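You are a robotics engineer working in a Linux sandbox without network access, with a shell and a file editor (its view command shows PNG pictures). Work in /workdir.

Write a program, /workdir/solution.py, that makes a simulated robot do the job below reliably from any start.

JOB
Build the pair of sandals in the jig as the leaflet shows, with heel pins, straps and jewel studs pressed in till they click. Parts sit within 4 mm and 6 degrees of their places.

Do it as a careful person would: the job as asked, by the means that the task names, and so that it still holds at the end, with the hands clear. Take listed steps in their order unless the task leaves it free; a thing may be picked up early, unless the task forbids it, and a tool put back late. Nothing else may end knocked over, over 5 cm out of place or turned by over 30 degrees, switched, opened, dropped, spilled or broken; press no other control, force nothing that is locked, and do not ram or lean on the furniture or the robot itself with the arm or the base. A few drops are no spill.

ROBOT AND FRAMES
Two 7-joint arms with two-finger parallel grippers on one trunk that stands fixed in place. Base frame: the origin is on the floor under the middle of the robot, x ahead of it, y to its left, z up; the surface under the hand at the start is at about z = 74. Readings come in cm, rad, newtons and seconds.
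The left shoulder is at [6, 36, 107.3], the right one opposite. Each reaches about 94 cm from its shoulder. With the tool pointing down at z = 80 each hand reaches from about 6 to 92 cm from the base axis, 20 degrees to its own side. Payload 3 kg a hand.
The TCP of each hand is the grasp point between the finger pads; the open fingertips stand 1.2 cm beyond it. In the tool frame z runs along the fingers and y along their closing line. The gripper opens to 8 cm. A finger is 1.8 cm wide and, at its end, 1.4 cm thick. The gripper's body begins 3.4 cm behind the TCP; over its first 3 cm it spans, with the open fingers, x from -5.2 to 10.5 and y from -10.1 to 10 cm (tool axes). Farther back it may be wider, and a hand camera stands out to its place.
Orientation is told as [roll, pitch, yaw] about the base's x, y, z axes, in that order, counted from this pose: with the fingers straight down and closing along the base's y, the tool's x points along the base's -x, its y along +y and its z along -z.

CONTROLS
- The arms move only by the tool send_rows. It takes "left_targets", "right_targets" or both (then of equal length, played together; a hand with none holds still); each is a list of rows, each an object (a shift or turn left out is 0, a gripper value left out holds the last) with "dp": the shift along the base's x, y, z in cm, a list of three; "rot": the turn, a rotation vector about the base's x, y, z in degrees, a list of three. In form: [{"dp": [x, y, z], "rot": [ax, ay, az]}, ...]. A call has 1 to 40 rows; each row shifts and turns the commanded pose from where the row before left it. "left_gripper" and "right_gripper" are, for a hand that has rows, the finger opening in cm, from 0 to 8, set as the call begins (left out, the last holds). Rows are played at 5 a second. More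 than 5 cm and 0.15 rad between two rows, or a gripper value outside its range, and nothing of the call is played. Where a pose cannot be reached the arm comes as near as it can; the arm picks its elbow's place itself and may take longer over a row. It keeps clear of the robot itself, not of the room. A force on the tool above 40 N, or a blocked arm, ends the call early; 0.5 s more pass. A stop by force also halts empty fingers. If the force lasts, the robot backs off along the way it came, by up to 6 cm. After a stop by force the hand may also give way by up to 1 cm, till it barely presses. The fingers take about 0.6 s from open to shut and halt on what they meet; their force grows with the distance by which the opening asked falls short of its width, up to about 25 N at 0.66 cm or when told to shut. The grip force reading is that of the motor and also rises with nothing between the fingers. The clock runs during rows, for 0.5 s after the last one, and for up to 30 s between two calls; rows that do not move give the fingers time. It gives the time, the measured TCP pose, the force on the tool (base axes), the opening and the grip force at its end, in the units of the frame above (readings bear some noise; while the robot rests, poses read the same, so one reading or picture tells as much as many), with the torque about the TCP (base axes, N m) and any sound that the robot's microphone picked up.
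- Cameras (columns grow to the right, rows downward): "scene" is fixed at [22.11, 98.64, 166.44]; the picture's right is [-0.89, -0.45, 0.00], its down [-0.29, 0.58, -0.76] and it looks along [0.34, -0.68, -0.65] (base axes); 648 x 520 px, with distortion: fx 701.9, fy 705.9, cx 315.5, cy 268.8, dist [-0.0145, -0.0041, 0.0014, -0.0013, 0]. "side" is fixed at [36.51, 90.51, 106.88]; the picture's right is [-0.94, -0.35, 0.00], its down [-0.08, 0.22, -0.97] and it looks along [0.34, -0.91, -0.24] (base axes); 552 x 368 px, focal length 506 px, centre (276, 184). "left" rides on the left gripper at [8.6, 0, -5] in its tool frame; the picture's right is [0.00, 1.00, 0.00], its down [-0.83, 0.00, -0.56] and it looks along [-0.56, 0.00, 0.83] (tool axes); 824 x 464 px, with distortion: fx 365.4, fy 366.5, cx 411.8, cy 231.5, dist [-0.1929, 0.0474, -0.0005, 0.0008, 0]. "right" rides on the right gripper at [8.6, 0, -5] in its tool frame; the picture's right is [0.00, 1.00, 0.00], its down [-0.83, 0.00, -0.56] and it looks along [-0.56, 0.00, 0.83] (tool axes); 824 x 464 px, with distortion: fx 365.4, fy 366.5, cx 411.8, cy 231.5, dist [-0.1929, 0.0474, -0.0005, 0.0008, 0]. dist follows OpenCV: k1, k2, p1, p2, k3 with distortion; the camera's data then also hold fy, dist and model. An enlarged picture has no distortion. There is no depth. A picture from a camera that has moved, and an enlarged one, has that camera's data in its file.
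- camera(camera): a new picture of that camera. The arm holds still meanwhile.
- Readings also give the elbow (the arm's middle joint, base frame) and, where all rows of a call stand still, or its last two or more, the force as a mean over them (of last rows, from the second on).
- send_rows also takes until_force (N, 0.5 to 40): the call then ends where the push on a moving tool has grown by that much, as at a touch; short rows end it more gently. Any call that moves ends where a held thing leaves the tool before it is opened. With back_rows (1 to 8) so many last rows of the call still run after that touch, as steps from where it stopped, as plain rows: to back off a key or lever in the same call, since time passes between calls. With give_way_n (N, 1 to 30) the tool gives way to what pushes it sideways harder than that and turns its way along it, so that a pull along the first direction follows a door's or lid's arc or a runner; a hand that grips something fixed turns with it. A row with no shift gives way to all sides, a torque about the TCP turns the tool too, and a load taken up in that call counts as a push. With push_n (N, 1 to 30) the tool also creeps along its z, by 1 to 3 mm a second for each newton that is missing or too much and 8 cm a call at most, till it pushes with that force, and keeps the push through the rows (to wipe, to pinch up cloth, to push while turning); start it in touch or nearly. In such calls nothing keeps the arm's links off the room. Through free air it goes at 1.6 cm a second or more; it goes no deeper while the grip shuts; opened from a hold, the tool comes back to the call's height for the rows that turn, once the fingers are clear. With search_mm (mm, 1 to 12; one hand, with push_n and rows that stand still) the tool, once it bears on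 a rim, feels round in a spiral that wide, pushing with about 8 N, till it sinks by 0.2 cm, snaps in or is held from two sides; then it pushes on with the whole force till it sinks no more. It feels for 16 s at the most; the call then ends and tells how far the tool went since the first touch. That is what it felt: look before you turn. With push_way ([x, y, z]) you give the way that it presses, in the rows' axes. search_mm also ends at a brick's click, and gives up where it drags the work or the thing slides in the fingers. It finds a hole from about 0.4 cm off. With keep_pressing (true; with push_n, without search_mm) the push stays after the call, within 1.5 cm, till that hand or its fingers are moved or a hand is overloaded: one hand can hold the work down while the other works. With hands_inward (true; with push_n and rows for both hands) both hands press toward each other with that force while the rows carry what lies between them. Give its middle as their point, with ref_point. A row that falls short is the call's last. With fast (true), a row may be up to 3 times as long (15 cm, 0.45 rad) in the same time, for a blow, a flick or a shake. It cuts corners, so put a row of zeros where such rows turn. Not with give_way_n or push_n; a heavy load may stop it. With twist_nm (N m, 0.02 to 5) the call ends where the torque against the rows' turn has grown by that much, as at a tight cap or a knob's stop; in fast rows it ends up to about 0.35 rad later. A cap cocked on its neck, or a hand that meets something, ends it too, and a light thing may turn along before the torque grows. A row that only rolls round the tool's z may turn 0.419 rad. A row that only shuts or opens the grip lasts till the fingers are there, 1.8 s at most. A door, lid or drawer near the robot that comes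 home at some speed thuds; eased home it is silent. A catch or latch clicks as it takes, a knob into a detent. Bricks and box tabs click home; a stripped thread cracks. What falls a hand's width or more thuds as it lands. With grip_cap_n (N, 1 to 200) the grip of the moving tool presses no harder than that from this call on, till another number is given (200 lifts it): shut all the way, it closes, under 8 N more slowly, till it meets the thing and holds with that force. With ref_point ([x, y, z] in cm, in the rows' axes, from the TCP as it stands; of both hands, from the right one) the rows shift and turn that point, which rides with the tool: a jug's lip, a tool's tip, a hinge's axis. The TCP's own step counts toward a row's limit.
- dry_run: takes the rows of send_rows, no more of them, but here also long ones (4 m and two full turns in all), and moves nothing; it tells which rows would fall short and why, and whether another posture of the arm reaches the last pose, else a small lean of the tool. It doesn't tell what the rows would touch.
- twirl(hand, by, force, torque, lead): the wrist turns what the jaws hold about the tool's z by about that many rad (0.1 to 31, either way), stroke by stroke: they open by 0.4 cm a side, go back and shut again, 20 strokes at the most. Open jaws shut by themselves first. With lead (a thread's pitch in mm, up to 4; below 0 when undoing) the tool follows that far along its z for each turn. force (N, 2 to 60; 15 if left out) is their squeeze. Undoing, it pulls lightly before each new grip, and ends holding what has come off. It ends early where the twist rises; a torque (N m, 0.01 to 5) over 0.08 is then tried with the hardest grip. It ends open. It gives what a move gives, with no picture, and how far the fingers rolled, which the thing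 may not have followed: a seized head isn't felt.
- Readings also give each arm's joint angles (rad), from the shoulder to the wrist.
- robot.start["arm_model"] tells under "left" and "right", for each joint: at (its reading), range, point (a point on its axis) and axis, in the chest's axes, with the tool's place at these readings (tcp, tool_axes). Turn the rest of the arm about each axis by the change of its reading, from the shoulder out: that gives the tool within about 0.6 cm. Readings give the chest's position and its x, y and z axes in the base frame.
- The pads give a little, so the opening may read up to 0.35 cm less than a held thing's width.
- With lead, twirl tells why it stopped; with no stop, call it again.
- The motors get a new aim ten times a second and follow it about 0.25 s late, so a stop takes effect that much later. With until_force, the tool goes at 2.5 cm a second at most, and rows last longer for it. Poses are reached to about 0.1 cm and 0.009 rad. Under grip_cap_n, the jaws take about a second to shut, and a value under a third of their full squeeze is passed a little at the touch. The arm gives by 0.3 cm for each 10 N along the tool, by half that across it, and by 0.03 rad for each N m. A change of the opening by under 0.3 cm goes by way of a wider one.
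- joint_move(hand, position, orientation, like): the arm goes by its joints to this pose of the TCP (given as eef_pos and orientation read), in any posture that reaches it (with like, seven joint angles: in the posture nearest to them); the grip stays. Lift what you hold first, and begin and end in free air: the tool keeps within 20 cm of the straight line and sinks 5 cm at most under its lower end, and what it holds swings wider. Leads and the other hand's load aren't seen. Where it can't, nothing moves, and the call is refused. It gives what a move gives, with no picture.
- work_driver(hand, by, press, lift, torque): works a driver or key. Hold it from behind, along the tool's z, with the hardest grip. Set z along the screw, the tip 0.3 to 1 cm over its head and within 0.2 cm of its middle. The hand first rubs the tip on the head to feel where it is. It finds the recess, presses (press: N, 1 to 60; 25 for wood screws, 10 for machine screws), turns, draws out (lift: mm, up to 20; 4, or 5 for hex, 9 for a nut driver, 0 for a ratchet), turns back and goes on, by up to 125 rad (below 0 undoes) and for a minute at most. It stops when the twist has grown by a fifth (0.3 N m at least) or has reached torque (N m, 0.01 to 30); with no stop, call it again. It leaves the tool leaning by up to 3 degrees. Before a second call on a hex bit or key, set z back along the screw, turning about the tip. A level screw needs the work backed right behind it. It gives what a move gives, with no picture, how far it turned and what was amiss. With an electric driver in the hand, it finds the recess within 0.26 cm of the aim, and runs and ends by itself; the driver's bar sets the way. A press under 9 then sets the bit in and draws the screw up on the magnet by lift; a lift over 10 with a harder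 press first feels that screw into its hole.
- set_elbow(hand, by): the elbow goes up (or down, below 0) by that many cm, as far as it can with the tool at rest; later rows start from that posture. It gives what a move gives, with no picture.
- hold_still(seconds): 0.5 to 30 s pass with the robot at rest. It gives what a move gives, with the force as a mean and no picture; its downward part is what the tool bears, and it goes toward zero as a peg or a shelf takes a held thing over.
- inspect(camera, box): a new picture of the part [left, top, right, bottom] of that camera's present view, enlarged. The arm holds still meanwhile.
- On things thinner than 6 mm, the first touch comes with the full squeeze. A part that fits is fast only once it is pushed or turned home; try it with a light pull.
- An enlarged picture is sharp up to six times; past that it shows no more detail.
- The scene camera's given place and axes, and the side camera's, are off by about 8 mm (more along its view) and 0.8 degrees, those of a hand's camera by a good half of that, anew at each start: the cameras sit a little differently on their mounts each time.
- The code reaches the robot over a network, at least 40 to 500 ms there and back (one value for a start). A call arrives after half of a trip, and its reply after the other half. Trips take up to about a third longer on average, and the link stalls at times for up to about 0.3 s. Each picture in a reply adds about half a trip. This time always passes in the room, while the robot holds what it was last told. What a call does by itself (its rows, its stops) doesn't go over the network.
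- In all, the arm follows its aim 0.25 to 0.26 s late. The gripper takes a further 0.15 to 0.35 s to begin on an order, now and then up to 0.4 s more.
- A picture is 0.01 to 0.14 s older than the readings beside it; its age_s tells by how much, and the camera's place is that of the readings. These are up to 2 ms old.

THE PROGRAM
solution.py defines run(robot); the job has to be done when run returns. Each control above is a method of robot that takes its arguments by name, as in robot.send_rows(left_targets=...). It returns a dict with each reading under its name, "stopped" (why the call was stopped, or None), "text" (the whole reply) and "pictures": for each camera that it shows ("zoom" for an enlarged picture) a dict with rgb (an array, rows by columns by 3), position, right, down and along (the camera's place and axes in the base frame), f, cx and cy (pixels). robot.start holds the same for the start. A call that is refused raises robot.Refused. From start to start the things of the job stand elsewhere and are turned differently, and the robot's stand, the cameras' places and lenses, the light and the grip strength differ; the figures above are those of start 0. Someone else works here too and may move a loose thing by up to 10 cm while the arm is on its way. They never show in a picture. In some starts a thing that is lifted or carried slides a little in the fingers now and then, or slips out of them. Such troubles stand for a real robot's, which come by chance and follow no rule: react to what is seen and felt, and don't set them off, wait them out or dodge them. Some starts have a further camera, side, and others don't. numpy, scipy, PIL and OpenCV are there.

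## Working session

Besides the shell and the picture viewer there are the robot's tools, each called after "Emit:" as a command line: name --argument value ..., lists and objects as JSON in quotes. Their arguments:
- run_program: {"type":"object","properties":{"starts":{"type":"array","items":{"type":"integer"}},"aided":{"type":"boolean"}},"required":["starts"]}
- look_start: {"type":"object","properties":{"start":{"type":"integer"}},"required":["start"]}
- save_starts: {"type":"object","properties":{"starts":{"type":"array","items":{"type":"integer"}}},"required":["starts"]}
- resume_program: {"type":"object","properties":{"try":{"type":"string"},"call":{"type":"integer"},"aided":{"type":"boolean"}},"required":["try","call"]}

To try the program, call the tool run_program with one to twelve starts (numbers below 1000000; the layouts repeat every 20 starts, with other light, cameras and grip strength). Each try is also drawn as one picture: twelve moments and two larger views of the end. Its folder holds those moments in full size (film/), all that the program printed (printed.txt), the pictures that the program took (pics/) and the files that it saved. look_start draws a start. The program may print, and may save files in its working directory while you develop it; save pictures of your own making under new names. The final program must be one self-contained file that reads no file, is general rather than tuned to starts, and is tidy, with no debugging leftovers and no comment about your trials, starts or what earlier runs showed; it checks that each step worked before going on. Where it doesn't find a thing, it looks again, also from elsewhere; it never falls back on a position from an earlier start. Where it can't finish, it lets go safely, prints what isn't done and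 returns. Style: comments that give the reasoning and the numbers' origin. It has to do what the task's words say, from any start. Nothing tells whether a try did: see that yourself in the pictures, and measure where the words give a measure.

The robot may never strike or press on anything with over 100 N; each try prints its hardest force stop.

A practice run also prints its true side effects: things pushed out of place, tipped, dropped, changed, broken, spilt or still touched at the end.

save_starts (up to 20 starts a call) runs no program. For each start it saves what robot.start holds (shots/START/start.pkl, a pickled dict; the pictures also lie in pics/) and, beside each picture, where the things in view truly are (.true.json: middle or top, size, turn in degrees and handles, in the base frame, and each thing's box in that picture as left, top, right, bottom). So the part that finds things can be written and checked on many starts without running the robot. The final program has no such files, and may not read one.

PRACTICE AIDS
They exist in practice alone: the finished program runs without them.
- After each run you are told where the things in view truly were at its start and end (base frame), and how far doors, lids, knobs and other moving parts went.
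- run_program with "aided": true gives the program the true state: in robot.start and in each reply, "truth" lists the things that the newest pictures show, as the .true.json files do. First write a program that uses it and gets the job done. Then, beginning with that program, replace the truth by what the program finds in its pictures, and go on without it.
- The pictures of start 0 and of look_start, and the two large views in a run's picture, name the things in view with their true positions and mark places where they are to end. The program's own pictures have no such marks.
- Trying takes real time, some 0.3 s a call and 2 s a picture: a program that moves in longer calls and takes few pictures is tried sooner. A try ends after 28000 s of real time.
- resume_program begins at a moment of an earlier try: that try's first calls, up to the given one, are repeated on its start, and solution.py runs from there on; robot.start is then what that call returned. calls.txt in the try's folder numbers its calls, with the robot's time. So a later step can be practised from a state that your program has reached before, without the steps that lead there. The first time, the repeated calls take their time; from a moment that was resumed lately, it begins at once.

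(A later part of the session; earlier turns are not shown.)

```bash
cd /workdir; echo '{"setbacks":7,"verbose":1,"fits":1,"seconds":3600}' > devcfg.json; cat src/e_arm.py
```

```text
# ---------------------------------------------------------------- the hand's bulk

# Gripper body, the box on its back, the camera with its stalk, and the wrist.
BODY = [box(-2.1, 2.1, -10.2, 10.2, -10, -3.4), box(-5.2, -2.1, -1.7, 1.7, -8, -4.4),
        box(6.8, 10.6, -1.5, 1.5, -7.5, -3.2), box(2.1, 8, -1.5, 1.5, -11, -7), lathe(0, 0, [(5, -21), (5, -10)], 8)]
# The same as a few balls (x, y, z, radius), to keep the two hands apart. The last holds the wrist's links.
BALLS = np.array([[0, 0, -1, 4], [0, 6, -5, 6], [0, -6, -5, 6], [8.6, 0, -6, 4], [0, 0, -13, 7], [0, 0, -22, 13]])


def skin_of(solids, spacing):
    shape = Shape(solids, step=spacing)
    points = np.vstack([shape.hull, shape.edge, scatter(shape.triangles, 0.8 * spacing)[0]])
    return points[np.unique(np.floor(points / spacing * 1.5), axis=0, return_index=True)[1]]


PAD, BACKING, SHAFT = finger_solids(0)[:3]
PAD_POINTS = skin_of([np.concatenate([PAD[:, :2], BACKING[:, 2:]], axis=1)], 0.33)
SHAFT_POINTS, BODY_POINTS, BODY_DETAIL = skin_of([SHAFT], 0.55), skin_of(BODY, 1.6), skin_of(BODY[:4], 0.6)


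def placed(poses, points):
    """These points, given in each of many poses' own frames, in the outer frame."""
    return points @ poses[:, :3, :3].transpose(0, 2, 1) + poses[:, None, :3, 3]


def room_under(ground, tools, points, wider):
    """For each pose, the least height of these points of the tool over things that are taken as so much wider."""
    spots = (placed(np.float32(some), np.float32(points)) for some in np.array_split(tools, 1 + len(tools) // 200))
    return np.concatenate([(s[..., 2] - ground.at(s, wider)).min(axis=1) for s in spots])


def finger_room(ground, tools, openings, margin=0.0):
    """The pads may come within 0.04 cm of what is under them; the coarser points of the shafts need more room."""
    room = np.full(len(tools), np.inf)
    for side in (1, -1):
        moved = tools.copy()
        moved[:, :3, 3] += side * np.broadcast_to(openings, len(tools))[:, None] / 2 * tools[:, :3, 1]
        for points, above in ((PAD_POINTS, 0.04), (SHAFT_POINTS, 0.1 + margin / 2)):
            room = np.minimum(room, room_under(ground, moved, points * [1, side, 1], 0.1 + margin) - above)
    return room


def headroom(ground, tools, openings, margin=0.0):
    """By how much each pose keeps the hand above the ground, with things taken as wider by a margin.

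    The body's coarse points need much room. Where that alone rules a pose out, finer points decide.
    """
    fingers = finger_room(ground, tools, openings, margin)
    body = room_under(ground, tools, BODY_POINTS, 0.6 + margin) - 0.4 - margin
    close = np.nonzero((body < 0) & (fingers > -0.5))[0]
    close = close[room_under(ground, tools[close], BODY_POINTS, 0.1 + margin) > 0.25 + margin]
    body[close] = room_under(ground, tools[close], BODY_DETAIL, 0.25 + margin) - 0.25 - margin
    return np.minimum(fingers, body)


def hands_gap(tools, other):
    """The gap between a hand in each of these poses and the other hand."""
    distances = np.linalg.norm(placed(tools, BALLS[:, :3])[:, :, None] - apply(other, BALLS[:, :3]), axis=-1)
    return (distances - BALLS[:, 3:] - BALLS[:, 3]).min(axis=(1, 2))


def divided(start, path, shift, degrees):
    """The poses along a path, at most so many cm and degrees apart."""
    poses = []
    for a, b in zip([start] + path, path):
        count = max(np.linalg.norm(b[:3, 3] - a[:3, 3]) / shift, np.degrees(np.linalg.norm(turn_between(a, b))) / degrees)
        poses += [blend(a, b, (i + 1) / np.ceil(count)) for i in range(int(np.ceil(count))) if count > 1e-4]
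    return poses


def viewpoint(target, distance, heading, slant):
    """The tool's pose that has its camera look at a point, toward a heading and so far off the vertical.

    The point is kept 10 degrees above the picture's middle, well away from the fingers.
    """
    rotation = turn(Z, heading) @ turn(Y, 24 - slant) @ TOOL_DOWN
    sight = turn(Z, heading) @ turn(Y, -slant) @ -Z
    return pose(target - distance * sight - rotation @ CAMERA[:3, 3], rotation)


# ---------------------------------------------------------------- the arms

class Trouble(Exception):
    """A step didn't go as it should."""


class Dropped(Trouble):
    def __init__(self, arm):
        super().__init__(f"the {arm.load.part.name} slipped out of the {arm.hand} hand")
        self.arm = arm


# What a hand holds: the part, its pose in the tool's frame, and the width between the pads.
Load = collections.namedtuple("Load", "part at width")
# cm that a hand on its way keeps from things beside it. It cuts corners, so with less room it goes more slowly.
MARGINS = (1.2, 0.5, 0)
TOUCH = 5       # N; well over the force reading's noise of about 1 N, and too little to do harm


class Link:
    """The robot, its latest readings, and the count of the clicks that it has heard."""

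    def __init__(self, robot):
        self.robot, self.readings, self.clicks, self.arms = robot, robot.start, 0, []

    def play(self, rows, rest=1, **options):
        """Plays each hand's rows together, then some still ones, as the arms follow 0.25 s late."""
        count = max(len(own) for own in rows.values()) + rest
        for first in range(0, count, 40):
            padded = {hand + "_targets": (own + [{}] * (count - len(own)))[first:first + 40] for hand, own in rows.items()}
            self.readings = self.robot.send_rows(**padded, **options)
            self.clicks += sum(str(self.readings.get("heard")).count(word) for word in ("snap", "click"))
            for arm in self.arms:
                gone = f"({arm.hand} hand): the held thing left" in str(self.readings["stopped"])
                if arm.load and (gone or arm.read("opening") < min(0.12, arm.load.width - 0.4)):
                    raise Dropped(arm)
            if self.readings["stopped"]:
                break
        return self.readings["stopped"]


class Arm:
    """One arm with its hand and camera. Poses are told in the bench's frame."""

    def __init__(self, link, hand, base):
        start = link.robot.start
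        self.link, self.hand, self.base = link, hand, base
        link.arms.append(self)
        self.mount, self.cast = np.eye(4), np.zeros(3)      # how its camera differs from the told one, and in colour
        self.lens = {key: start["pictures"][hand][key] for key in ("f", "fy", "cx", "cy", "dist")}
        self.size = np.array(start["pictures"][hand]["rgb"].shape[1::-1])
        self.offsets, self.pictured = [], None
        self.eye = View(start["pictures"][hand])
        self.note(self.eye)
        self.load = None
        model, chest = start["arm_model"][hand], pose(start["chest position"], np.transpose(start["chest axes"]))
        self.home, self.limits = np.array(model["at"]), np.array(model["range"]).T
        self.limits[0, 3] = max(self.limits[0, 3], 0.5)       # the elbow is straight at about 0.47 rad
        self.pivots, self.axes = apply(chest, model["point"]), unit(model["axis"]) @ chest[:3, :3].T
        self.end = chest @ pose(model["tcp"], np.transpose(model["tool_axes"]))

    def read(self, name):
        return np.array(self.link.readings[f"{self.hand}_{name}"])

    def reading(self):
        return pose(self.read("eef_pos"), Rotation.from_euler("xyz", self.read("orientation")).as_matrix() @ TOOL_DOWN)

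    def note(self, view):
        """The pictures' poses, on which all measuring rests, differ a little from the arm's own readings."""
        self.pictured = self.reading()
        self.offsets.append(twist_between(self.pictured, view.told @ inverse(CAMERA), self.pictured[:3, 3]))

    def tool(self):
        """The tool's pose. The readings bear some noise; a picture taken since the last move has none."""
        reading = self.reading()
        offset = self.offsets[-1] if np.allclose(reading, self.pictured) else np.median(self.offsets[-15:], axis=0)
        return inverse(self.base) @ twisted(reading, offset, reading[:3, 3])

    def fingers(self):
        return apply(self.tool(), mesh(finger_solids(self.read("opening"))))

    def triangles(self):
        return np.concatenate([self.fingers(), apply(self.tool(), mesh(BODY))])

    def look(self, points=None, margin=1.0):
        """A picture, enlarged round these points if there are any."""
        if points is None:
            picture = self.link.robot.camera(camera=self.hand)["pictures"][self.hand]
        else:
            picture = self.link.robot.inspect(camera=self.hand, box=self.frame(points, margin))["pictures"]["zoom"]
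        view = View(picture, self.hand, self.mount, self.cast)
        self.note(view)
        view.pose = inverse(self.base) @ view.pose
        view.screens = view.local(self.fingers())
        return view

    def would_see(self, tool, points, blockers):
        """The share of these points that the camera would see from a pose of the tool."""
        self.eye.pose = tool @ CAMERA
        return 1 - self.eye.hides(points, blockers).mean()

    def frame(self, points, margin):
        """The box in the camera's own picture that holds these points; it is no smaller than stays sharp."""
        local = apply(inverse(self.tool() @ CAMERA @ self.mount), points)
        flat = np.clip(local[:, :2] / np.maximum(local[:, 2:], 1), -1.2, 1.2)
        square, (k1, k2, *_) = (flat ** 2).sum(axis=1, keepdims=True), self.lens["dist"]
        pixels = flat * (1 + k1 * square + k2 * square ** 2) * self.lens["f"] + [self.lens["cx"], self.lens["cy"]]
        half = np.ptp(pixels, axis=0) / 2 + margin * self.lens["f"] / max(np.median(local[:, 2]), 5)
        half = self.size * np.clip((half / self.size).max(), 1 / 12, 1 / 2)
        middle = np.clip((pixels.min(axis=0) + pixels.max(axis=0)) / 2, half, self.size - half)
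        return [int(value) for value in np.r_[middle - half, middle + half]]

    def forward(self, joints):
        """For rows of joint angles: the tool's poses, and the joints' points and axes, in the base frame."""
        rotation, shift = np.tile(np.eye(3), (len(joints), 1, 1)), np.zeros((len(joints), 3))
        pivots, axes = [], []
        for pivot, axis, change in zip(self.pivots, self.axes, (joints - self.home).T):
            pivots.append(rotation @ pivot + shift)
            axes.append(rotation @ axis)
            rotation = rotation @ Rotation.from_rotvec(np.outer(change, axis)).as_matrix()
            shift = pivots[-1] - rotation @ pivot
        tools = np.tile(np.eye(4), (len(joints), 1, 1))
        tools[:, :3, :3], tools[:, :3, 3] = rotation @ self.end[:3, :3], rotation @ self.end[:3, 3] + shift
        return tools, np.stack(pivots, axis=1), np.stack(axes, axis=1)

    def reach_left(self, tools):
        """The cm that the stretched arm, 71.9 to the wrist, has to spare. The wrist is 20.7 cm behind the TCP and 8.8 aside."""
        goals = self.base @ tools
        span = goals[:, :3, 3] - 20.7 * goals[:, :3, 2] - self.pivots[0]
        return 71.9 - np.hypot(dots(span, goals[:, :3, 2]), np.linalg.norm(np.cross(span, goals[:, :3, 2]), axis=1) - 8.8)

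    def may_reach(self, tools):
        return self.reach_left(tools) > 0.3

    def postures(self, tools):
        """Joint angles for many poses (damped least squares from the start's posture), and which are reached."""
        goals, (low, high) = self.base @ tools, self.limits
        joints = np.tile(self.home, (len(goals), 1))
        stiffness = np.array([1, 1, 0.5, 1, 0.7, 1, 3])     # the last joint is to do the turning about the tool
        for step in range(16):
            reached, pivots, axes = self.forward(joints)
            errors = np.c_[(goals - reached)[:, :3, 3] / 30,
                           Rotation.from_matrix(goals[:, :3, :3] @ reached[:, :3, :3].transpose(0, 2, 1)).as_rotvec()]
            slopes = np.concatenate([np.cross(axes, reached[:, None, :3, 3] - pivots) / 30, axes], axis=2) * stiffness[:, None]
            normal = slopes.transpose(0, 2, 1) @ slopes + np.eye(6) * (0.1 if step < 5 else 0.002)
            change = (slopes @ np.linalg.solve(normal, errors[..., None]))[..., 0] * stiffness
            change[:, :6] *= np.minimum(1, 0.5 / np.maximum(np.abs(change[:, :6]).max(axis=1, keepdims=True), 1e-9))
            joints = joints + change
            joints[:, :6] = np.clip(joints[:, :6], low[:6], high[:6])
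        middle = (low[6] + high[6]) / 2
        joints[:, 6] = (joints[:, 6] - middle + np.pi) % (2 * np.pi) + middle - np.pi
        return joints, np.abs(errors).max(axis=1) < 0.005

    def wrist_room(self, joints, ground):
        """By how much the wrist and the forearm clear the ground; they come low behind a leaning hand.

        They are taken as balls of 5.7 cm: three along the wrist's axis, where the forearm bulges out, and two further up.
        """
        _, pivots, axes = self.forward(joints)
        wrist, across, up = pivots[:, 5], axes[:, 5], unit(pivots[:, 3] - pivots[:, 5])
        balls = apply(inverse(self.base), np.stack([wrist + a * across + b * up for a, b in (
            (-1, 0), (3, 0), (7, 0), (6, 10), (2, 20))], axis=1))
        return (balls[..., 2] - np.maximum(ground.at(balls, 3.5) + 5.7, ground.at(balls, 6) + 4)).min(axis=1)

    def solve(self, tools, ground):
        """Joint angles for many poses, and each one's strain.

        The strain grows as a joint nears its limit, the arm gets straight or the hand crosses to the other side.
        It is infinite where the pose is out of reach, or the wrist would come within 0.7 cm of something.
        """
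        joints, reached = np.tile(self.home, (len(tools), 1)), self.may_reach(tools)
        if reached.any():
            joints[reached], reached[reached.copy()] = self.postures(tools[reached])
        spare = np.minimum(joints - self.limits[0], self.limits[1] - joints)
        strain = 8 * (np.maximum(0.5 - spare, 0) ** 2).sum(axis=1) + 0.3 * joints[:, 4] ** 2
        strain += (np.maximum(-SIDE[self.hand] * (self.base @ tools)[:, 1, 3], 0) / 25) ** 2
        room = self.wrist_room(joints, ground)
        strain += 0.12 * np.maximum(4 - room, 0) ** 2 + 0.16 * np.maximum(4 - self.reach_left(tools), 0) ** 2
        return joints, np.where(reached & (spare.min(axis=1) > 0.08) & (room > 0.7), strain, np.inf)

    def rows(self, poses):
        """Rows that lead from the present pose through these."""
        turned = self.base[:3, :3]
        return [{"dp": (turned @ (b - a)[:3, 3]).tolist(), "rot": np.degrees(turned @ turn_between(a, b)).tolist()}
                for a, b in zip([self.tool()] + poses, poses)]

    def can_follow(self, path):
        return "every row is in reach" in self.link.robot.dry_run(**{self.hand + "_targets": self.rows(path)})["text"]

    def follow(self, path, shift=4.5, opening=None, **options):
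        """Moves along a path, so many cm a row; tells why it was stopped, if it was.

        It isn't sent beyond its reach, where the elbow would snap through to the wrong side.
        """
        here = self.tool()
        poses = divided(here, path, shift, 8)
        if self.reach_left(np.array([here] + poses)).min() < min(0.1, self.reach_left(here[None])[0] - 0.05):
            raise Trouble(f"the {self.hand} arm is too short")
        if opening is not None:
            options[self.hand + "_gripper"] = float(np.clip(opening, 0, 8))
        stopped = self.link.play({self.hand: self.rows(poses)}, **options)
        late = "left the tool" in str(stopped)        # a loss that has been dealt with may be told one call late
        return self.follow(path, shift, **options) if late else stopped

    def feel(self, goal, force):
        """Goes straight to a pose or to a touch. It slows down toward the end, where a touch is likeliest."""
        here = self.tool()
        length = np.linalg.norm((goal - here)[:3, 3])
        path = [blend(goal, here, left / length) for left in (0.9, 0.65, 0.45, 0.3, 0.15) if left < length - 0.1]
        return self.follow(path + [goal], 0.4, until_force=force)

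    def move(self, path, shift=4.5, opening=None, **options):
        """Follows a path through free air, where the hand has to arrive. After a push it falls short at first."""
        stopped = self.follow(path, shift, opening, **options)
        if not stopped and 0.4 < self.misses(path[-1]) < 2.5:
            stopped = self.follow(path[-1:], 1)
        if stopped or self.misses(path[-1]) > 0.6:
            raise Trouble(f"the {self.hand} hand didn't arrive ({stopped or 'out of reach'})")
        if self.touches():
            raise Trouble(f"the {self.hand} hand touches something")

    def touches(self):
        return np.linalg.norm(self.read("wrist_force")) > TOUCH

    def misses(self, goal):
        """How far the hand is from a pose; a turn counts by its effect 8 cm away."""
        here = self.tool()
        return max(np.linalg.norm((goal - here)[:3, 3]), 8 * np.linalg.norm(turn_between(here, goal)))

    def settle(self, goal):
        """Takes out what a move leaves of an error, up to 0.1 cm and 0.009 rad. The joints stick over less."""
        for _ in range(3):
            here = self.tool()
            off = np.linalg.norm((goal - here)[:3, 3]) > 0.07 or np.linalg.norm(turn_between(here, goal)) > 0.009
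            if off and not self.touches():
                self.follow([goal])

    def wound_up(self):
        """With the upper arm upright, joints 1 and 3 share an axis and drift apart, till one of them is at its end."""
        return np.abs(self.read("joint angles")[[0, 2]]).max() > 1.2

    def overstretched(self):
        """Once the elbow is past straight, rows can't bring the hand back toward the shoulder."""
        return self.read("joint angles")[3] < self.limits[0, 3] - 0.05

    def unwind(self, shift=np.zeros(3)):
        """Goes back to the usual posture, with the elbow up. The hand swings about on the way."""
        like = self.postures(shifted(self.tool(), shift)[None])[0][0]
        self.link.readings = self.link.robot.joint_move(hand=self.hand, position=(self.read("eef_pos") + shift).tolist(),
                                                        orientation=self.read("orientation").tolist(), like=like.tolist())

    def route(self, goal, ground, other=None, start=None, margin=MARGINS[0]):
        """The lowest way to a pose that keeps a margin: up, across and down, and round the leaflet or the other hand.

        The hand turns as it would if the joints moved evenly, so that none of them runs into its limit.
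        """
        here = self.tool() if start is None else start
        joints = self.postures(np.array([here, goal]))[0]
        turns = [here] + [inverse(self.base) @ t for t in self.forward(np.linspace(*joints, 4)[1:3])[0]] + [goal]
        if np.abs(joints[1] - joints[0])[4:].max() < 1.5:
            turns = [here, goal]
        for height, limit in itertools.product((0, 8, 11, 14, 18, 22, 27), (99, 22)):
            lifted = [shifted(end, Z * max(height - end[2, 3], 0)) for end in (here, goal)]
            ends = [end[:3, 3] - X * max(end[0, 3] - limit, 0) for end in lifted]
            across = [pose(p, t[:3, :3]) for p, t in zip(np.linspace(*ends, len(turns)), turns)]
            poses = np.array([lifted[0]] + divided(lifted[0], across + lifted[1:], 1.5, 6))
            room = min(headroom(ground, poses, opening, margin).min() for opening in (2, 8))
            if self.load:
                points = placed(poses, apply(self.load.at, self.load.part.shape.points[::3]))
                room = min(room, (points[..., 2] - ground.at(points, 1 + 1.25 * margin)).min())
            reached = self.reach_left(poses).min() > min(0.3, *self.reach_left(np.array([here, goal]))) - 0.04
            if room > 1.2 and reached and (other is None or hands_gap(np.r_[poses, [goal]], other).min() > 1.5):
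                if self.wrist_room(self.postures(poses[::2])[0], ground).min() > 0.6 + 0.75 * margin:
                    return [lifted[0]] + across + [lifted[1], goal]
        return None

    def any_route(self, goal, ground, other=None, start=None):
        """A route with the widest margin that there is room for, and the cm a row at which it may be followed."""
        for margin in MARGINS:
            path = self.route(goal, ground, other, start, margin)
            if path:
                return path, 1.5 + 2.5 * margin
        return None, 0
```

```bash
cd /workdir; cat src/f_plan.py
```

```text
# ---------------------------------------------------------------- ways to hold a part

def on_arch(x, height, y=0):
    return np.array([x, y, arch_height(x) + height])


def plate_pinches(side, thickness, inset):
    middle = thickness / 2
    return [(on_arch(1.7, middle), Y, 5.57 - 2 * inset, 0), (on_arch(0.2, middle), Y, 5.54 - 2 * inset, 0.5),
            (on_arch(6.2, middle, 0.52 * side), turn(Z, 4 * side) @ Y, 5.4 - 2 * inset, 1.5)] + [
        (on_arch(x, middle, y * side), Z, thickness, 2) for x, y in ((-2.1, 0), (13.8, 3.1), (13.8, -3.1))]


def strap_pinches(name):
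    arch, band = ARCH[name], BAND[name]
    shoulders = [((0, side * (y - 0.1), z), X, band, 1.2) for y, z in (arch[:4] + arch[1:] - [0, 0.15]) / 2 for side in (1, -1)]
    legs = [((band / 2 - 0.5, side * (arch[1, 0] - 0.15), arch[1, 1]), Y, 0.3, 2) for side in (1, -1)]
    return [((0, 0, arch[1, 1]), Y, 2 * arch[1, 0], 0), ((0, 0, arch[-1, 1] - 0.13), X, band, 0.5),
            ((band / 2 - 0.5, 0, arch[-1, 1] - 0.13), Z, 0.25, 1.5)] + shoulders + legs


def rim_pinches(outline, z, cost):
    """Across a roundish outline at any heading; friction holds it best where the two contacts lie most nearly opposite."""
    pinches = []
    for axis in (turn(Z, heading) @ X for heading in (0, 22, 45, 68, 90, 112, 135, 158)):
        extent = outline @ axis[:2]
        a, b = (outline[np.abs(extent - end) < 0.02].mean(axis=0) for end in (extent.min(), extent.max()))
        pinches.append(((*(a + b) / 2, z), axis, np.ptp(extent), cost + angle(b - a, axis[:2]) / 15))
    return pinches


def peg_pinches(z, cost):
    """Across both pegs, or on one of them from any side."""
    return [((0, 0, z), X, 3.0, cost)] + [((x, 0, z + 0.1), turn(Z, side * heading) @ Y, 0.6, cost + 1.5)
                                          for x, side in ((-1.2, 1), (1.2, -1)) for heading in (-50, -25, 0, 25, 50)]


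# Pairs of faces or edges that lie opposite each other: the point between them, the closing line, the
# width, and a cost that is higher where the hold is less sure.
PINCHES = {
    "heel tip": rim_pinches(heel_outline(1, 1), 0.36, 0.4) + peg_pinches(1.25, 0) + [((0, 1.15, 0.3), Z, 0.6, 2)],
    "heel": rim_pinches(heel_outline(1.18, 1.42), 3.3, 0) + peg_pinches(3.9, 1) + [
        ((0, 0, 0.9), Y, 4.0, 2), ((0, 1.2, 1.7), Z, 3.4, 2)],
    "left sole": plate_pinches(1, 0.6, 0), "right sole": plate_pinches(-1, 0.6, 0),
    "left footbed": plate_pinches(1, 0.5, 0.05), "right footbed": plate_pinches(-1, 0.5, 0.05),
    "shank": [(on_arch(x, 0.08), Y, 1.5, cost) for x, cost in ((1.8, 0), (0, 0.3), (-1.3, 0.8), (3.3, 0.8), (4.9, 1), (7.2, 1.2))] + [
        (on_arch(x, 0.08, y), axis, 0.16, 1.2) for x, axis in ((-0.8, Z), (4.9, turn(Y, 32) @ Z), (7.2, turn(Y, 32) @ Z))
        for y in (-0.2, 0.2)],
    "pin": [((0, 0, 0.16), Y, 3.38, 0), ((0, 0, -1.9), Y, 0.5, 0.8), ((0, 0, -3.2), Y, 0.5, 1.2), ((1.2, 0, 0.21), Z, 0.42, 1.2)],
    "tall strap": strap_pinches("tall strap"), "low strap": strap_pinches("low strap"),
    "stud": [((0, 0, 0.3), Y, 2.0, 0), ((0, 0, -0.35), Y, 0.44, 1.5), ((0, 0, 0.22), Z, 1.61, 2)],
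}
# Where on the pad a pinch may lie (tool x, z), with its cost: the grooves cross at z = 0.38, the pad ends at 1.25.
PAD_SPOTS = ((0, 0.38, 0), (0, 0.75, 0.1), (0, 0.95, 0.25), (0, 1.1, 0.55), (0.5, 0.9, 0.7), (-0.5, 0.9, 0.7))
# Left between a pad and the part on the way in: a few times the error of the part's measured place, or less where
# there is no room. The hand comes in along its fingers for the last few cm.
GAP, TIGHT, RUN_IN = 0.5, 0.22, 2.5

Hold = collections.namedtuple("Hold", "cost arm number grip width opening tool joints square")
Plan = collections.namedtuple("Plan", "cost pick put meeting")


def inside(solids, points, margin):
    """Which points lie in one of these convex solids, or within a margin of it."""
    hit = np.zeros(points.shape[:-1], bool)
    for solid in solids:
        corners = solid.reshape(-1, 3)
        near = np.ones_like(hit)
        for values, low, high in zip(np.moveaxis(points, -1, 0), corners.min(axis=0), corners.max(axis=0)):
            near &= (values > low - margin) & (values < high + margin)
        if near.any():
            planes = ConvexHull(corners).equations
            hit[near] |= (points[near] @ planes[:, :3].T + planes[:, 3]).max(axis=1) < margin
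    return hit


def clashes(points, widths):
    """For a part's points in many tool frames: whether it is in the way of the hand, shut on it or coming in open."""
    beyond = np.where([False, True, False], np.abs(points) - widths[:, None, None] / 2, points)
    which, near = np.nonzero((np.abs(beyond[..., 0]) < 1.3) & (beyond[..., 1] > 0) & (beyond[..., 2] < 1.5))
    beyond, gaps = beyond[which, near], np.minimum(GAP, 4 - widths[which, None] / 2)
    hit = inside([PAD, BACKING, SHAFT], beyond - 0.1 * Y, 0)
    hit |= inside([PAD, BACKING, SHAFT], beyond - gaps * Y + np.multiply.outer([0, 1, RUN_IN], Z)[:, None], 0.15).any(axis=0)
    return inside(BODY, points, 0.25).any(axis=1) | (np.bincount(which[hit], minlength=len(points)) > 0)


class Grips:
    """All the ways to hold one kind of part: each pinch from every side from which the hand gets at it.

    Where the hand can't be set square to any pinch, it may be skewed by up to 28 degrees, which rubber pads still
    hold; each number above 0 draws other skews. A skewed grip may turn the part square to the pads as they close,
    so each is kept with that outcome too.
    """

    def __init__(self, name, draw=0):
        self.shape, found, skewed = SHAPES[name], [], draw > 0
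        ways = 137.5 * np.arange(12 * draw, 12 * draw + 12)       # the golden angle spreads them evenly
        skews = [turn(turn(Y, way) @ X, 28 * (n / 12) ** 0.5) for n, way in enumerate(ways, 1)] if skewed else [np.eye(3)]
        sample = np.float32(self.shape.points[::1 + len(self.shape.points) // 600])
        leverage = max(1, self.shape.radius / 4)        # a long part's weight wrings it out of the pads' tips
        for point, axis, width, cost in PINCHES[name]:
            first = -Z if abs(axis[2]) < 0.5 else unit(np.cross(axis, Y))
            flips = (1, -1) if self.shape.symmetry == 1 or point[1] or axis[2] else (1,)       # else a spin does the same
            turns = np.repeat(np.arange(0, 360, 9) + 3.4 * draw % 9, len(flips))
            sides = np.array([pose(point, turn(axis, degrees) @ np.c_[np.cross(flip * axis, first), flip * axis, first])
                              for degrees, flip in zip(turns, itertools.cycle(flips))])
            for skew, (x, z, extra) in itertools.product(skews, PAD_SPOTS[2 * skewed:]):
                squares, tools = sides @ pose((-x, 0, -z)), sides @ pose(rotation=skew) @ pose((-x, 0, -z))
                points, widths = placed(np.float32(np.linalg.inv(tools)), sample), np.full(len(tools), width)
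                if skewed:      # the pads meet whatever of the part stands out farthest between them
                    between = (np.abs(points[..., 0]) < 0.88) & (np.abs(points[..., 1]) < width / 2 + 0.9) & (np.abs(points[..., 2] - 0.38) < 0.87)
                    low, high = (way * np.where(between, way * points[..., 1], 0).max(axis=1) for way in (-1, 1))
                    widths, middles = np.maximum(high - low, width), (low + high)[:, None] / 2
                    points[..., 1] -= middles
                    tools[:, :3, 3] += middles * tools[:, :3, 1]
                costs = cost + extra * leverage + 0.15 * (turns % 90 > 0) + angle(skew[1], Y) / 15
                found += itertools.compress(zip(tools, widths, costs, squares), ~clashes(points, widths) & (widths < 7.5))
        self.tools, self.widths, self.costs, self.squares = (np.array(column) for column in zip(*found))

    def only(self, load):
        """Just the grip that a hand really has on its load."""
        other = copy.copy(self)
        other.tools = other.squares = inverse(load.at)[None]
        other.widths, other.costs = np.array([load.width]), np.zeros(1)
        return other

    def holds(self, at, ground, arms, lifts=(0,), among=None, upright=1.0):
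        """For each arm and grip, the cheapest way to have the hand on a part in this pose.

        The part may be held up to a lift above that pose. A leaning hand costs more, by the factor
        upright, and so does a tight spot.
        """
        if self.shape.symmetry == ROUND:       # so that one of the spins has the closing line level
            at = at @ pose(rotation=turn(Z, np.degrees(np.arctan2(at[2, 1], at[2, 0])) * (abs(at[2, 2]) < 0.999)))
        among = np.arange(len(self.tools)) if among is None else among
        parts = np.array([at @ spin for spin in spins(self.shape)])
        tools, numbers = (parts[:, None] @ self.tools[among]).reshape(-1, 4, 4), np.tile(among, len(parts))
        lean, roll = angle(tools[:, :3, 2], -Z), np.abs(90 - angle(tools[:, :3, 1], Z))
        costs = upright * ((lean / 45) ** 2 + (roll / 25) ** 2)
        room = np.where((lean < 70) & (roll < 50) & np.any([arm.may_reach(tools) for arm in arms], axis=0), np.inf, -np.inf)
        for gap, back in ((TIGHT, 0), (0, 0), (TIGHT, RUN_IN / 2), (TIGHT, RUN_IN)):
            left = room >= -max(lifts)
            tools, numbers, costs = tools[left], numbers[left], costs[left]
            room = np.minimum(room[left], headroom(ground, tools @ pose(-back * Z), self.widths[numbers] + 2 * gap))
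        lift = np.r_[lifts, 0][np.searchsorted(lifts, -room)]
        tools, numbers, costs, lift = (column[room >= -max(lifts)] for column in (tools, numbers, costs, lift))
        tools[:, 2, 3] += lift
        wide = np.minimum(self.widths[numbers] + 2 * GAP, 8)
        tight = np.minimum(finger_room(ground, tools, wide, 0.2), finger_room(ground, tools @ pose(-1.5 * Z), wide, 0.2)) < -0.01
        openings = np.where(tight, self.widths[numbers] + 2 * TIGHT, wide)
        costs += 0.8 * tight + 0.5 * (lift - lifts[0]) / max(*lifts, 0.1)
        for margin, cost in ((0.35, 0.8), (0.7, 0.4), (1.2, 0.2)):
            costs += cost * (headroom(ground, tools, openings, margin) < -0.01)
        result = {}
        for arm in arms if len(tools) else []:
            joints, strain = arm.solve(tools, ground)
            total = costs + strain
            for i in np.argsort(-total):
                if np.isfinite(total[i]):
                    n = numbers[i]
                    result[arm, n] = Hold(total[i], arm, n, self.tools[n], self.widths[n], openings[i], tools[i], joints[i],
                                          self.squares[n])
        return result

    def cheapest(self, holds, arm, most):
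        """An arm's cheapest holds; of grips that differ only in the spot on the pad, two are enough."""
        kept = []
        for hold in sorted((h for h in holds.values() if h.arm is arm), key=lambda h: h.cost + self.costs[h.number]):
            alike = [k for k in kept if np.allclose(k.grip[:3, :3], hold.grip[:3, :3]) and np.abs(k.grip - hold.grip).max() < 0.8]
            kept += [hold] * (len(alike) < 2)
            if len(kept) == most:
                break
        return kept

    def plans(self, picks, puts):
        """Plans in which one hand does it all; the less its wrist has to turn, the better."""
        return [Plan(self.costs[pick.number] + pick.cost + put.cost + 0.1 * abs(pick.joints[6] - put.joints[6])
                     + 0.05 * abs(pick.joints[6] - pick.arm.read("joint angles")[6]), pick, put, None)
                for key, pick in picks.items() for put in [puts.get(key)] if put]

    def handovers(self, picks, puts, giver, taker, ground):
        """Plans in which one hand picks the part up and the other takes it over in the air."""
        takes = [(put, spin @ put.grip) for put in self.cheapest(puts, taker, 24) for spin in spins(self.shape, 45)]
        pairs = [(self.costs[pick.number] + pick.cost + self.costs[put.number] + put.cost
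                  + (1 + pick.grip[:3, 2] @ grip[:3, 2]) / 2, pick, put._replace(grip=grip))
                 for pick in self.cheapest(picks, giver, 60) for put, grip in takes]
        plans = []
        for cost, pick, put in sorted(pairs, key=lambda pair: pair[0]):
            if len(plans) < 8 and hands_fit(pick, put):
                strain, meeting = best_meeting(pick, put, ground)
                plans += [Plan(cost + strain, pick, put, meeting)] * bool(np.isfinite(strain))
        return plans


grips_of = functools.lru_cache(None)(Grips)


def hands_fit(one, other):
    """Whether two hands can be on one part at once, open and come away."""
    relative = inverse(one.grip) @ other.grip
    if one.grip[:3, 2] @ other.grip[:3, 2] > 0.2 or inside(BODY, apply(relative, BODY_POINTS), 1.5).any():
        return False
    finger = np.r_[PAD_POINTS, SHAFT_POINTS]
    for own, others in ((0, GAP), (0, 0), (GAP, 0)):
        fingers = apply(relative, np.vstack([(finger + (other.width / 2 + others) * Y) * [1, side, 1] for side in (1, -1)]))
        solids = finger_solids(one.width + 2 * own)
        for away in (np.zeros(3), 1.5 * (Z if own else -relative[:3, 2])):
            if inside(solids, fingers + away, 0.25).any() or inside(BODY, fingers + away, 0.8).any():
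                return False
    return not inside(solids, apply(relative, BODY_POINTS), 0.8).any()


def best_meeting(one, other, ground):
    """The part's pose, low over the free strip before the jig, that strains the two arms least."""
    turns = Rotation.random(700, random_state=0).as_matrix()
    meetings = np.array([pose((-7, 0, height), rotation) for rotation in turns for height in (13, 19)])
    strain = 0.03 * meetings[:, 2, 3]
    for hold in (one, other):       # each hand comes from its own side, and not from below
        along = (meetings @ hold.grip)[:, :3, 2]
        fine = (along[:, 2] < 0.25) & (along[:, 1] * SIDE[hold.arm.hand] < 0.2) & (along[:, 0] > -0.4)
        meetings, strain = meetings[fine], strain[fine]
    for hold in (one, other) * (len(meetings) > 0):
        tools = meetings @ hold.grip
        strain = strain + hold.arm.solve(tools, ground)[1] + 0.5 * (1 + tools[:, 2, 2])
        strain[np.minimum(headroom(ground, tools, 8, 1.5), headroom(ground, tools @ pose(-10 * Z), 8, 1.5)) < 1] = np.inf
    return min(zip(strain, meetings), key=lambda found: found[0], default=(np.inf, None))


# ---------------------------------------------------------------- where the parts belong

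Step = collections.namedtuple("Step", "name support offset entry guide lifts")
# The leaflet's order. offset: the part's place on its support. entry: how far above it the two first touch.
# guide: how much deeper it has to go to be surely in its holes. lifts: from how high it may be let go, where the
# fingers can't go all the way. The pin is let go before it starts to rub, 2.85 cm up: from there on it would lift
# the whole stack if the hand gave way.
STEPS = [
    Step("heel tip", None, (0, 0, 0), 0.3, 0.2, (0, 0.1, 0.18)),
    Step("heel", "heel tip", (0, 0, 0.6), 1.2, 0.9, (0,)),
    Step("{} sole", "heel", (0, 0, 3.4), 1.03, 0.7, (0, 0.2)),
    Step("shank", "{} sole", (0, 0, 0.4), 0.63, 0.3, (0.2, 0.3, 0.4, 0.5)),
    Step("{} footbed", "{} sole", (0, 0, 0.6), 0.45, 0.25, (0, 0.1, 0.2)),
    Step("pin", "{} footbed", (0, 0, 0.5), 4.73, 0.7, (3.15,)),
    Step("tall strap", "{} footbed", (SLOTS["tall strap"][0], 0, -3.5), 0.92, 0.4, (0, 0.2)),
    Step("low strap", "{} footbed", (SLOTS["low strap"][0], 0, -3.5), 0.92, 0.4, (0, 0.2)),
    Step("stud", "tall strap", (0, 0, 4.6), 0.58, 0.2, (0, 0.1)),
]
SNAPS = ("pin", "tall strap", "low strap", "stud")


class Seat:
    """The place of one part in one sandal, and the part that has been put there."""

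    def __init__(self, step, side, seats):
        self.name, self.side, self.step, self.part = step.name.format(side), side, step, None
        self.earlier, self.usual = list(seats), None
        self.jig = pose()       # how the nest looks shifted from close by
        self.support = next((s for s in seats if s.side == side and s.name == str(step.support).format(side)), None)
        self.nominal = (self.support.nominal if self.support else pose((0, NEST * SIDE[side], JIG_TOP))) @ pose(step.offset)

    def __str__(self):
        return f"{self.name} of the {self.side} sandal"

    def pose(self):
        """Level and at its own height, but shifted and turned with its support as that really lies."""
        if not self.support:
            return self.jig @ self.nominal
        x, y, _ = apply(self.support.part.at, self.step.offset)
        heading = twin(self.support.part.shape, self.support.part.at, self.nominal)[:, 0]
        if self.name.endswith("sole"):         # the toe goes between the jig's stops, 13 cm ahead
            heading = (13, self.nominal[1, 3] - y)
        return pose((x, y, self.nominal[2, 3]), turn(Z, np.degrees(np.arctan2(heading[1], heading[0]))))

    def usual_holds(self, bare, arms):
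        """The best few holds with which it will be filled, once the parts before it are in place."""
        if self.usual is None:
            grips, ground = grips_of(self.name), bare.bearing([Part(seat.name, seat.nominal) for seat in self.earlier])
            holds = grips.holds(self.nominal, ground, arms, self.step.lifts, upright=3)
            self.usual = {(arm, hold.number): hold for arm in arms for hold in grips.cheapest(holds, arm, 40)}
        return self.usual

    def is_next(self):
        return not self.part and (not self.support or self.support.part)

    def error(self, part):
        """How far a part's corners lie beside this seat at the most, and how far above it."""
        moved = apply(part.at, part.shape.hull) - apply(twin(part.shape, self.pose(), part.at), part.shape.hull)
        return np.linalg.norm(moved[:, :2], axis=1).max(), moved[:, 2].max()

    def takes(self, part):
        """Whether a part stands in this seat's holes, if not all the way down. A pin can't stand anywhere else."""
        beside, above = self.error(part)
        play = 1.2 if self.name == "pin" else 0.35 + 0.12 * above
        return part.name == self.name and beside < play and above < self.step.entry + 0.1


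# ---------------------------------------------------------------- laying a part aside

# Bare table before the racks, for the left hand; those on the other side and before the jig come last.
STRIP = [(x, y) for ys in ((17, 24, 31, 38, 45, 10), (-17, -10, -24, 3, -4, -31)) for x in (-9, -13) for y in ys]
BARE_TABLE, TABLE_EDGE = Ground([]), -20
SPARE = 3       # cm kept free round a part that is laid there, for the fingers that will fetch it


def table_stances(part):
    """How a part may be laid down, with a cost: as nearly upright as it will rest, or as it lies now."""
    resting = STANCES[part.name][0 if stable(part.shape, -Z) else 1:]
    best = max(resting, key=lambda stance: stance[2, 2])
    same = max(resting, key=lambda stance: max((spin[:3, :3] @ stance[2]) @ part.at[2, :3] for spin in spins(part.shape)))
    return [(0, best)] + [(3, same)] * (same is not best)


def lying(shape, stance, heading, x, y):
    """The pose of a part that rests on the table in a stance, with its middle over a spot."""
    rotation = turn(Z, heading) @ stance
    middle = rotation @ shape.centre
    return pose((x - middle[0], y - middle[1], -(shape.hull @ rotation[2]).min()), rotation)


def table_spots(part, ground, hand):
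    """For each stance and heading, a pose on the bare table on a hand's side, with its cost."""
    for (extra, stance), heading in itertools.product(table_stances(part), range(-150, 181, 30)):
        for number, (x, y) in enumerate(STRIP):
            at = lying(part.shape, stance, heading, x, y * SIDE[hand])
            points = apply(at, part.shape.points)
            if points[:, 0].min() > TABLE_EDGE + 2 and ground.at(points, SPARE).max() == 0:
                yield extra + 0.02 * number, at
                break


# ---------------------------------------------------------------- shoving a part out of a corner

Shove = collections.namedtuple("Shove", "cost arm start travel opening")
# The shut fingers or one of the open ones: the opening, and the middle of the tip that shoves.
SHOVERS = ((0, (0, 0, FINGERTIP)), (8, (0, 4.6, FINGERTIP)))


def usable_turns(part, ground, arm, opening, fingertip):
    """Turns of the hand, drawn at random, with which the arm can get a fingertip down to a part."""
    random, count = np.random.default_rng(0), 100000
    tools = np.tile(np.eye(4), (count, 1, 1))
    tools[:, :3, :3] = Rotation.from_euler("ZYZ", random.random((count, 3)) * (360, 62, 360), degrees=True).as_matrix() @ TOOL_DOWN
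    points = part.points()
    tools[:, :3, 3] = points[random.integers(len(points), size=count)] + Z - tools[:, :3, :3] @ fingertip
    tools = tools[arm.may_reach(tools)][:12000]
    tools = tools[room_under(ground, tools, BODY_POINTS, 0.1) > 0][:3000]
    return tools[np.isfinite(arm.solve(tools, ground)[1]), :3, :3] if len(tools) else []


def first_touches(part, way, ground, arm, turns, opening, fingertip):
    """Poses, drawn at random, from which a fingertip meets a part within 3 cm of going one way, and their costs.

    The hand is as low as it can be. The less it leans, the lower it meets the part, and the nearer to its middle, the better.
    """
    random, count = np.random.default_rng(0), 8000
    tools = np.tile(np.eye(4), (count, 1, 1))
    tools[:, :3, :3] = turns[random.integers(len(turns), size=count)]
    middle = apply(part.at, part.shape.middle)
    back, beside = random.uniform(-1, 1.8 - ((part.points() - middle) @ way).min(), count), random.uniform(-1.6, 1.6, count)
    tools[:, :3, 3] = middle - np.outer(back, way) + np.outer(beside, np.cross(Z, way)) - tools[:, :3, :3] @ fingertip
    kept = np.nonzero(arm.may_reach(shifted(pose(), Z) @ tools))[0][:1500]
    tools, beside, alone = tools[kept], beside[kept], BARE_TABLE.bearing([part])
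    tools[:, 2, 3] -= headroom(ground.bearing([part]), tools, opening, 0.1)
    bites = -np.array([finger_room(alone, pose(distance * way) @ tools, opening) for distance in (1, 2, 3)])
    height = (tools[:, :3, :3] @ fingertip + tools[:, :3, 3])[:, 2] - part.points()[:, 2].min()
    costs = (angle(tools[:, :3, 2], -Z) / 45) ** 2 + np.abs(beside) + height
    fine = (bites.max(axis=0) > 0.4) & (height < 1.5)
    return tools[fine], costs[fine]


def ease_of_picking(part, at, ground, arms):
    """What it would cost to pick a part up from about this pose; the more ways there are, the better."""
    for grips in (grips_of(part.name, draw) for draw in (0, 1)):
        costs = [hold.cost + grips.costs[hold.number] for hold in grips.holds(at, ground, arms).values()]
        if costs:
            return np.median(sorted(costs)[:9]) + 4 / len(costs)
    return 20 + np.linalg.norm(at[:2, 3] - (STRIP[1][0], STRIP[1][1] * np.sign(at[1, 3])))      # at least nearer to the free strip


def shoves(part, ground, arms):
    """Ways to shove a part along what it lies on to a better place, best first."""
    found, points = [], part.points()
    shovers = [(arm, usable_turns(part, ground, arm, *shover), *shover) for arm in arms for shover in SHOVERS]
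    for heading, (arm, turns, opening, fingertip) in itertools.product(range(0, 360, 20), shovers):
        way, tools = turn(Z, heading) @ X, None
        for distance in range(1, 12 * bool(len(turns))):
            moved = points + distance * way
            if (ground.at(moved, 0.1) > moved[:, 2] + 0.15).any() or moved[:, 0].min() < TABLE_EDGE + 4:
                break
            if tools is None:
                tools, costs = first_touches(part, way, ground, arm, turns, opening, fingertip)
            free = headroom(ground, pose((distance + 1) * way) @ tools, opening, 0.1) > -0.02
            tools, costs = tools[free], costs[free]
            if distance in (3, 7, 11) and len(tools):
                total = costs + np.maximum(*(arm.solve(pose(d * way) @ tools, ground)[1] for d in (0, distance + 1)))
                total += 0.7 * (headroom(ground, tools, opening, 0.6) < -0.02) + 0.08 * distance
                found.append(Shove(total.min(), arm, tools[total.argmin()], (distance + 1) * way, opening))
    onward = functools.lru_cache(None)(lambda *travel: ease_of_picking(part, shifted(part.at, travel - unit(travel)), ground, arms))
    now = ease_of_picking(part, part.at, ground, arms)
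    rated = [shove._replace(cost=shove.cost + onward(*shove.travel)) for shove in found
             if np.isfinite(shove.cost) and onward(*shove.travel) < now - 0.5]
    return sorted(rated, key=lambda shove: shove.cost)
```

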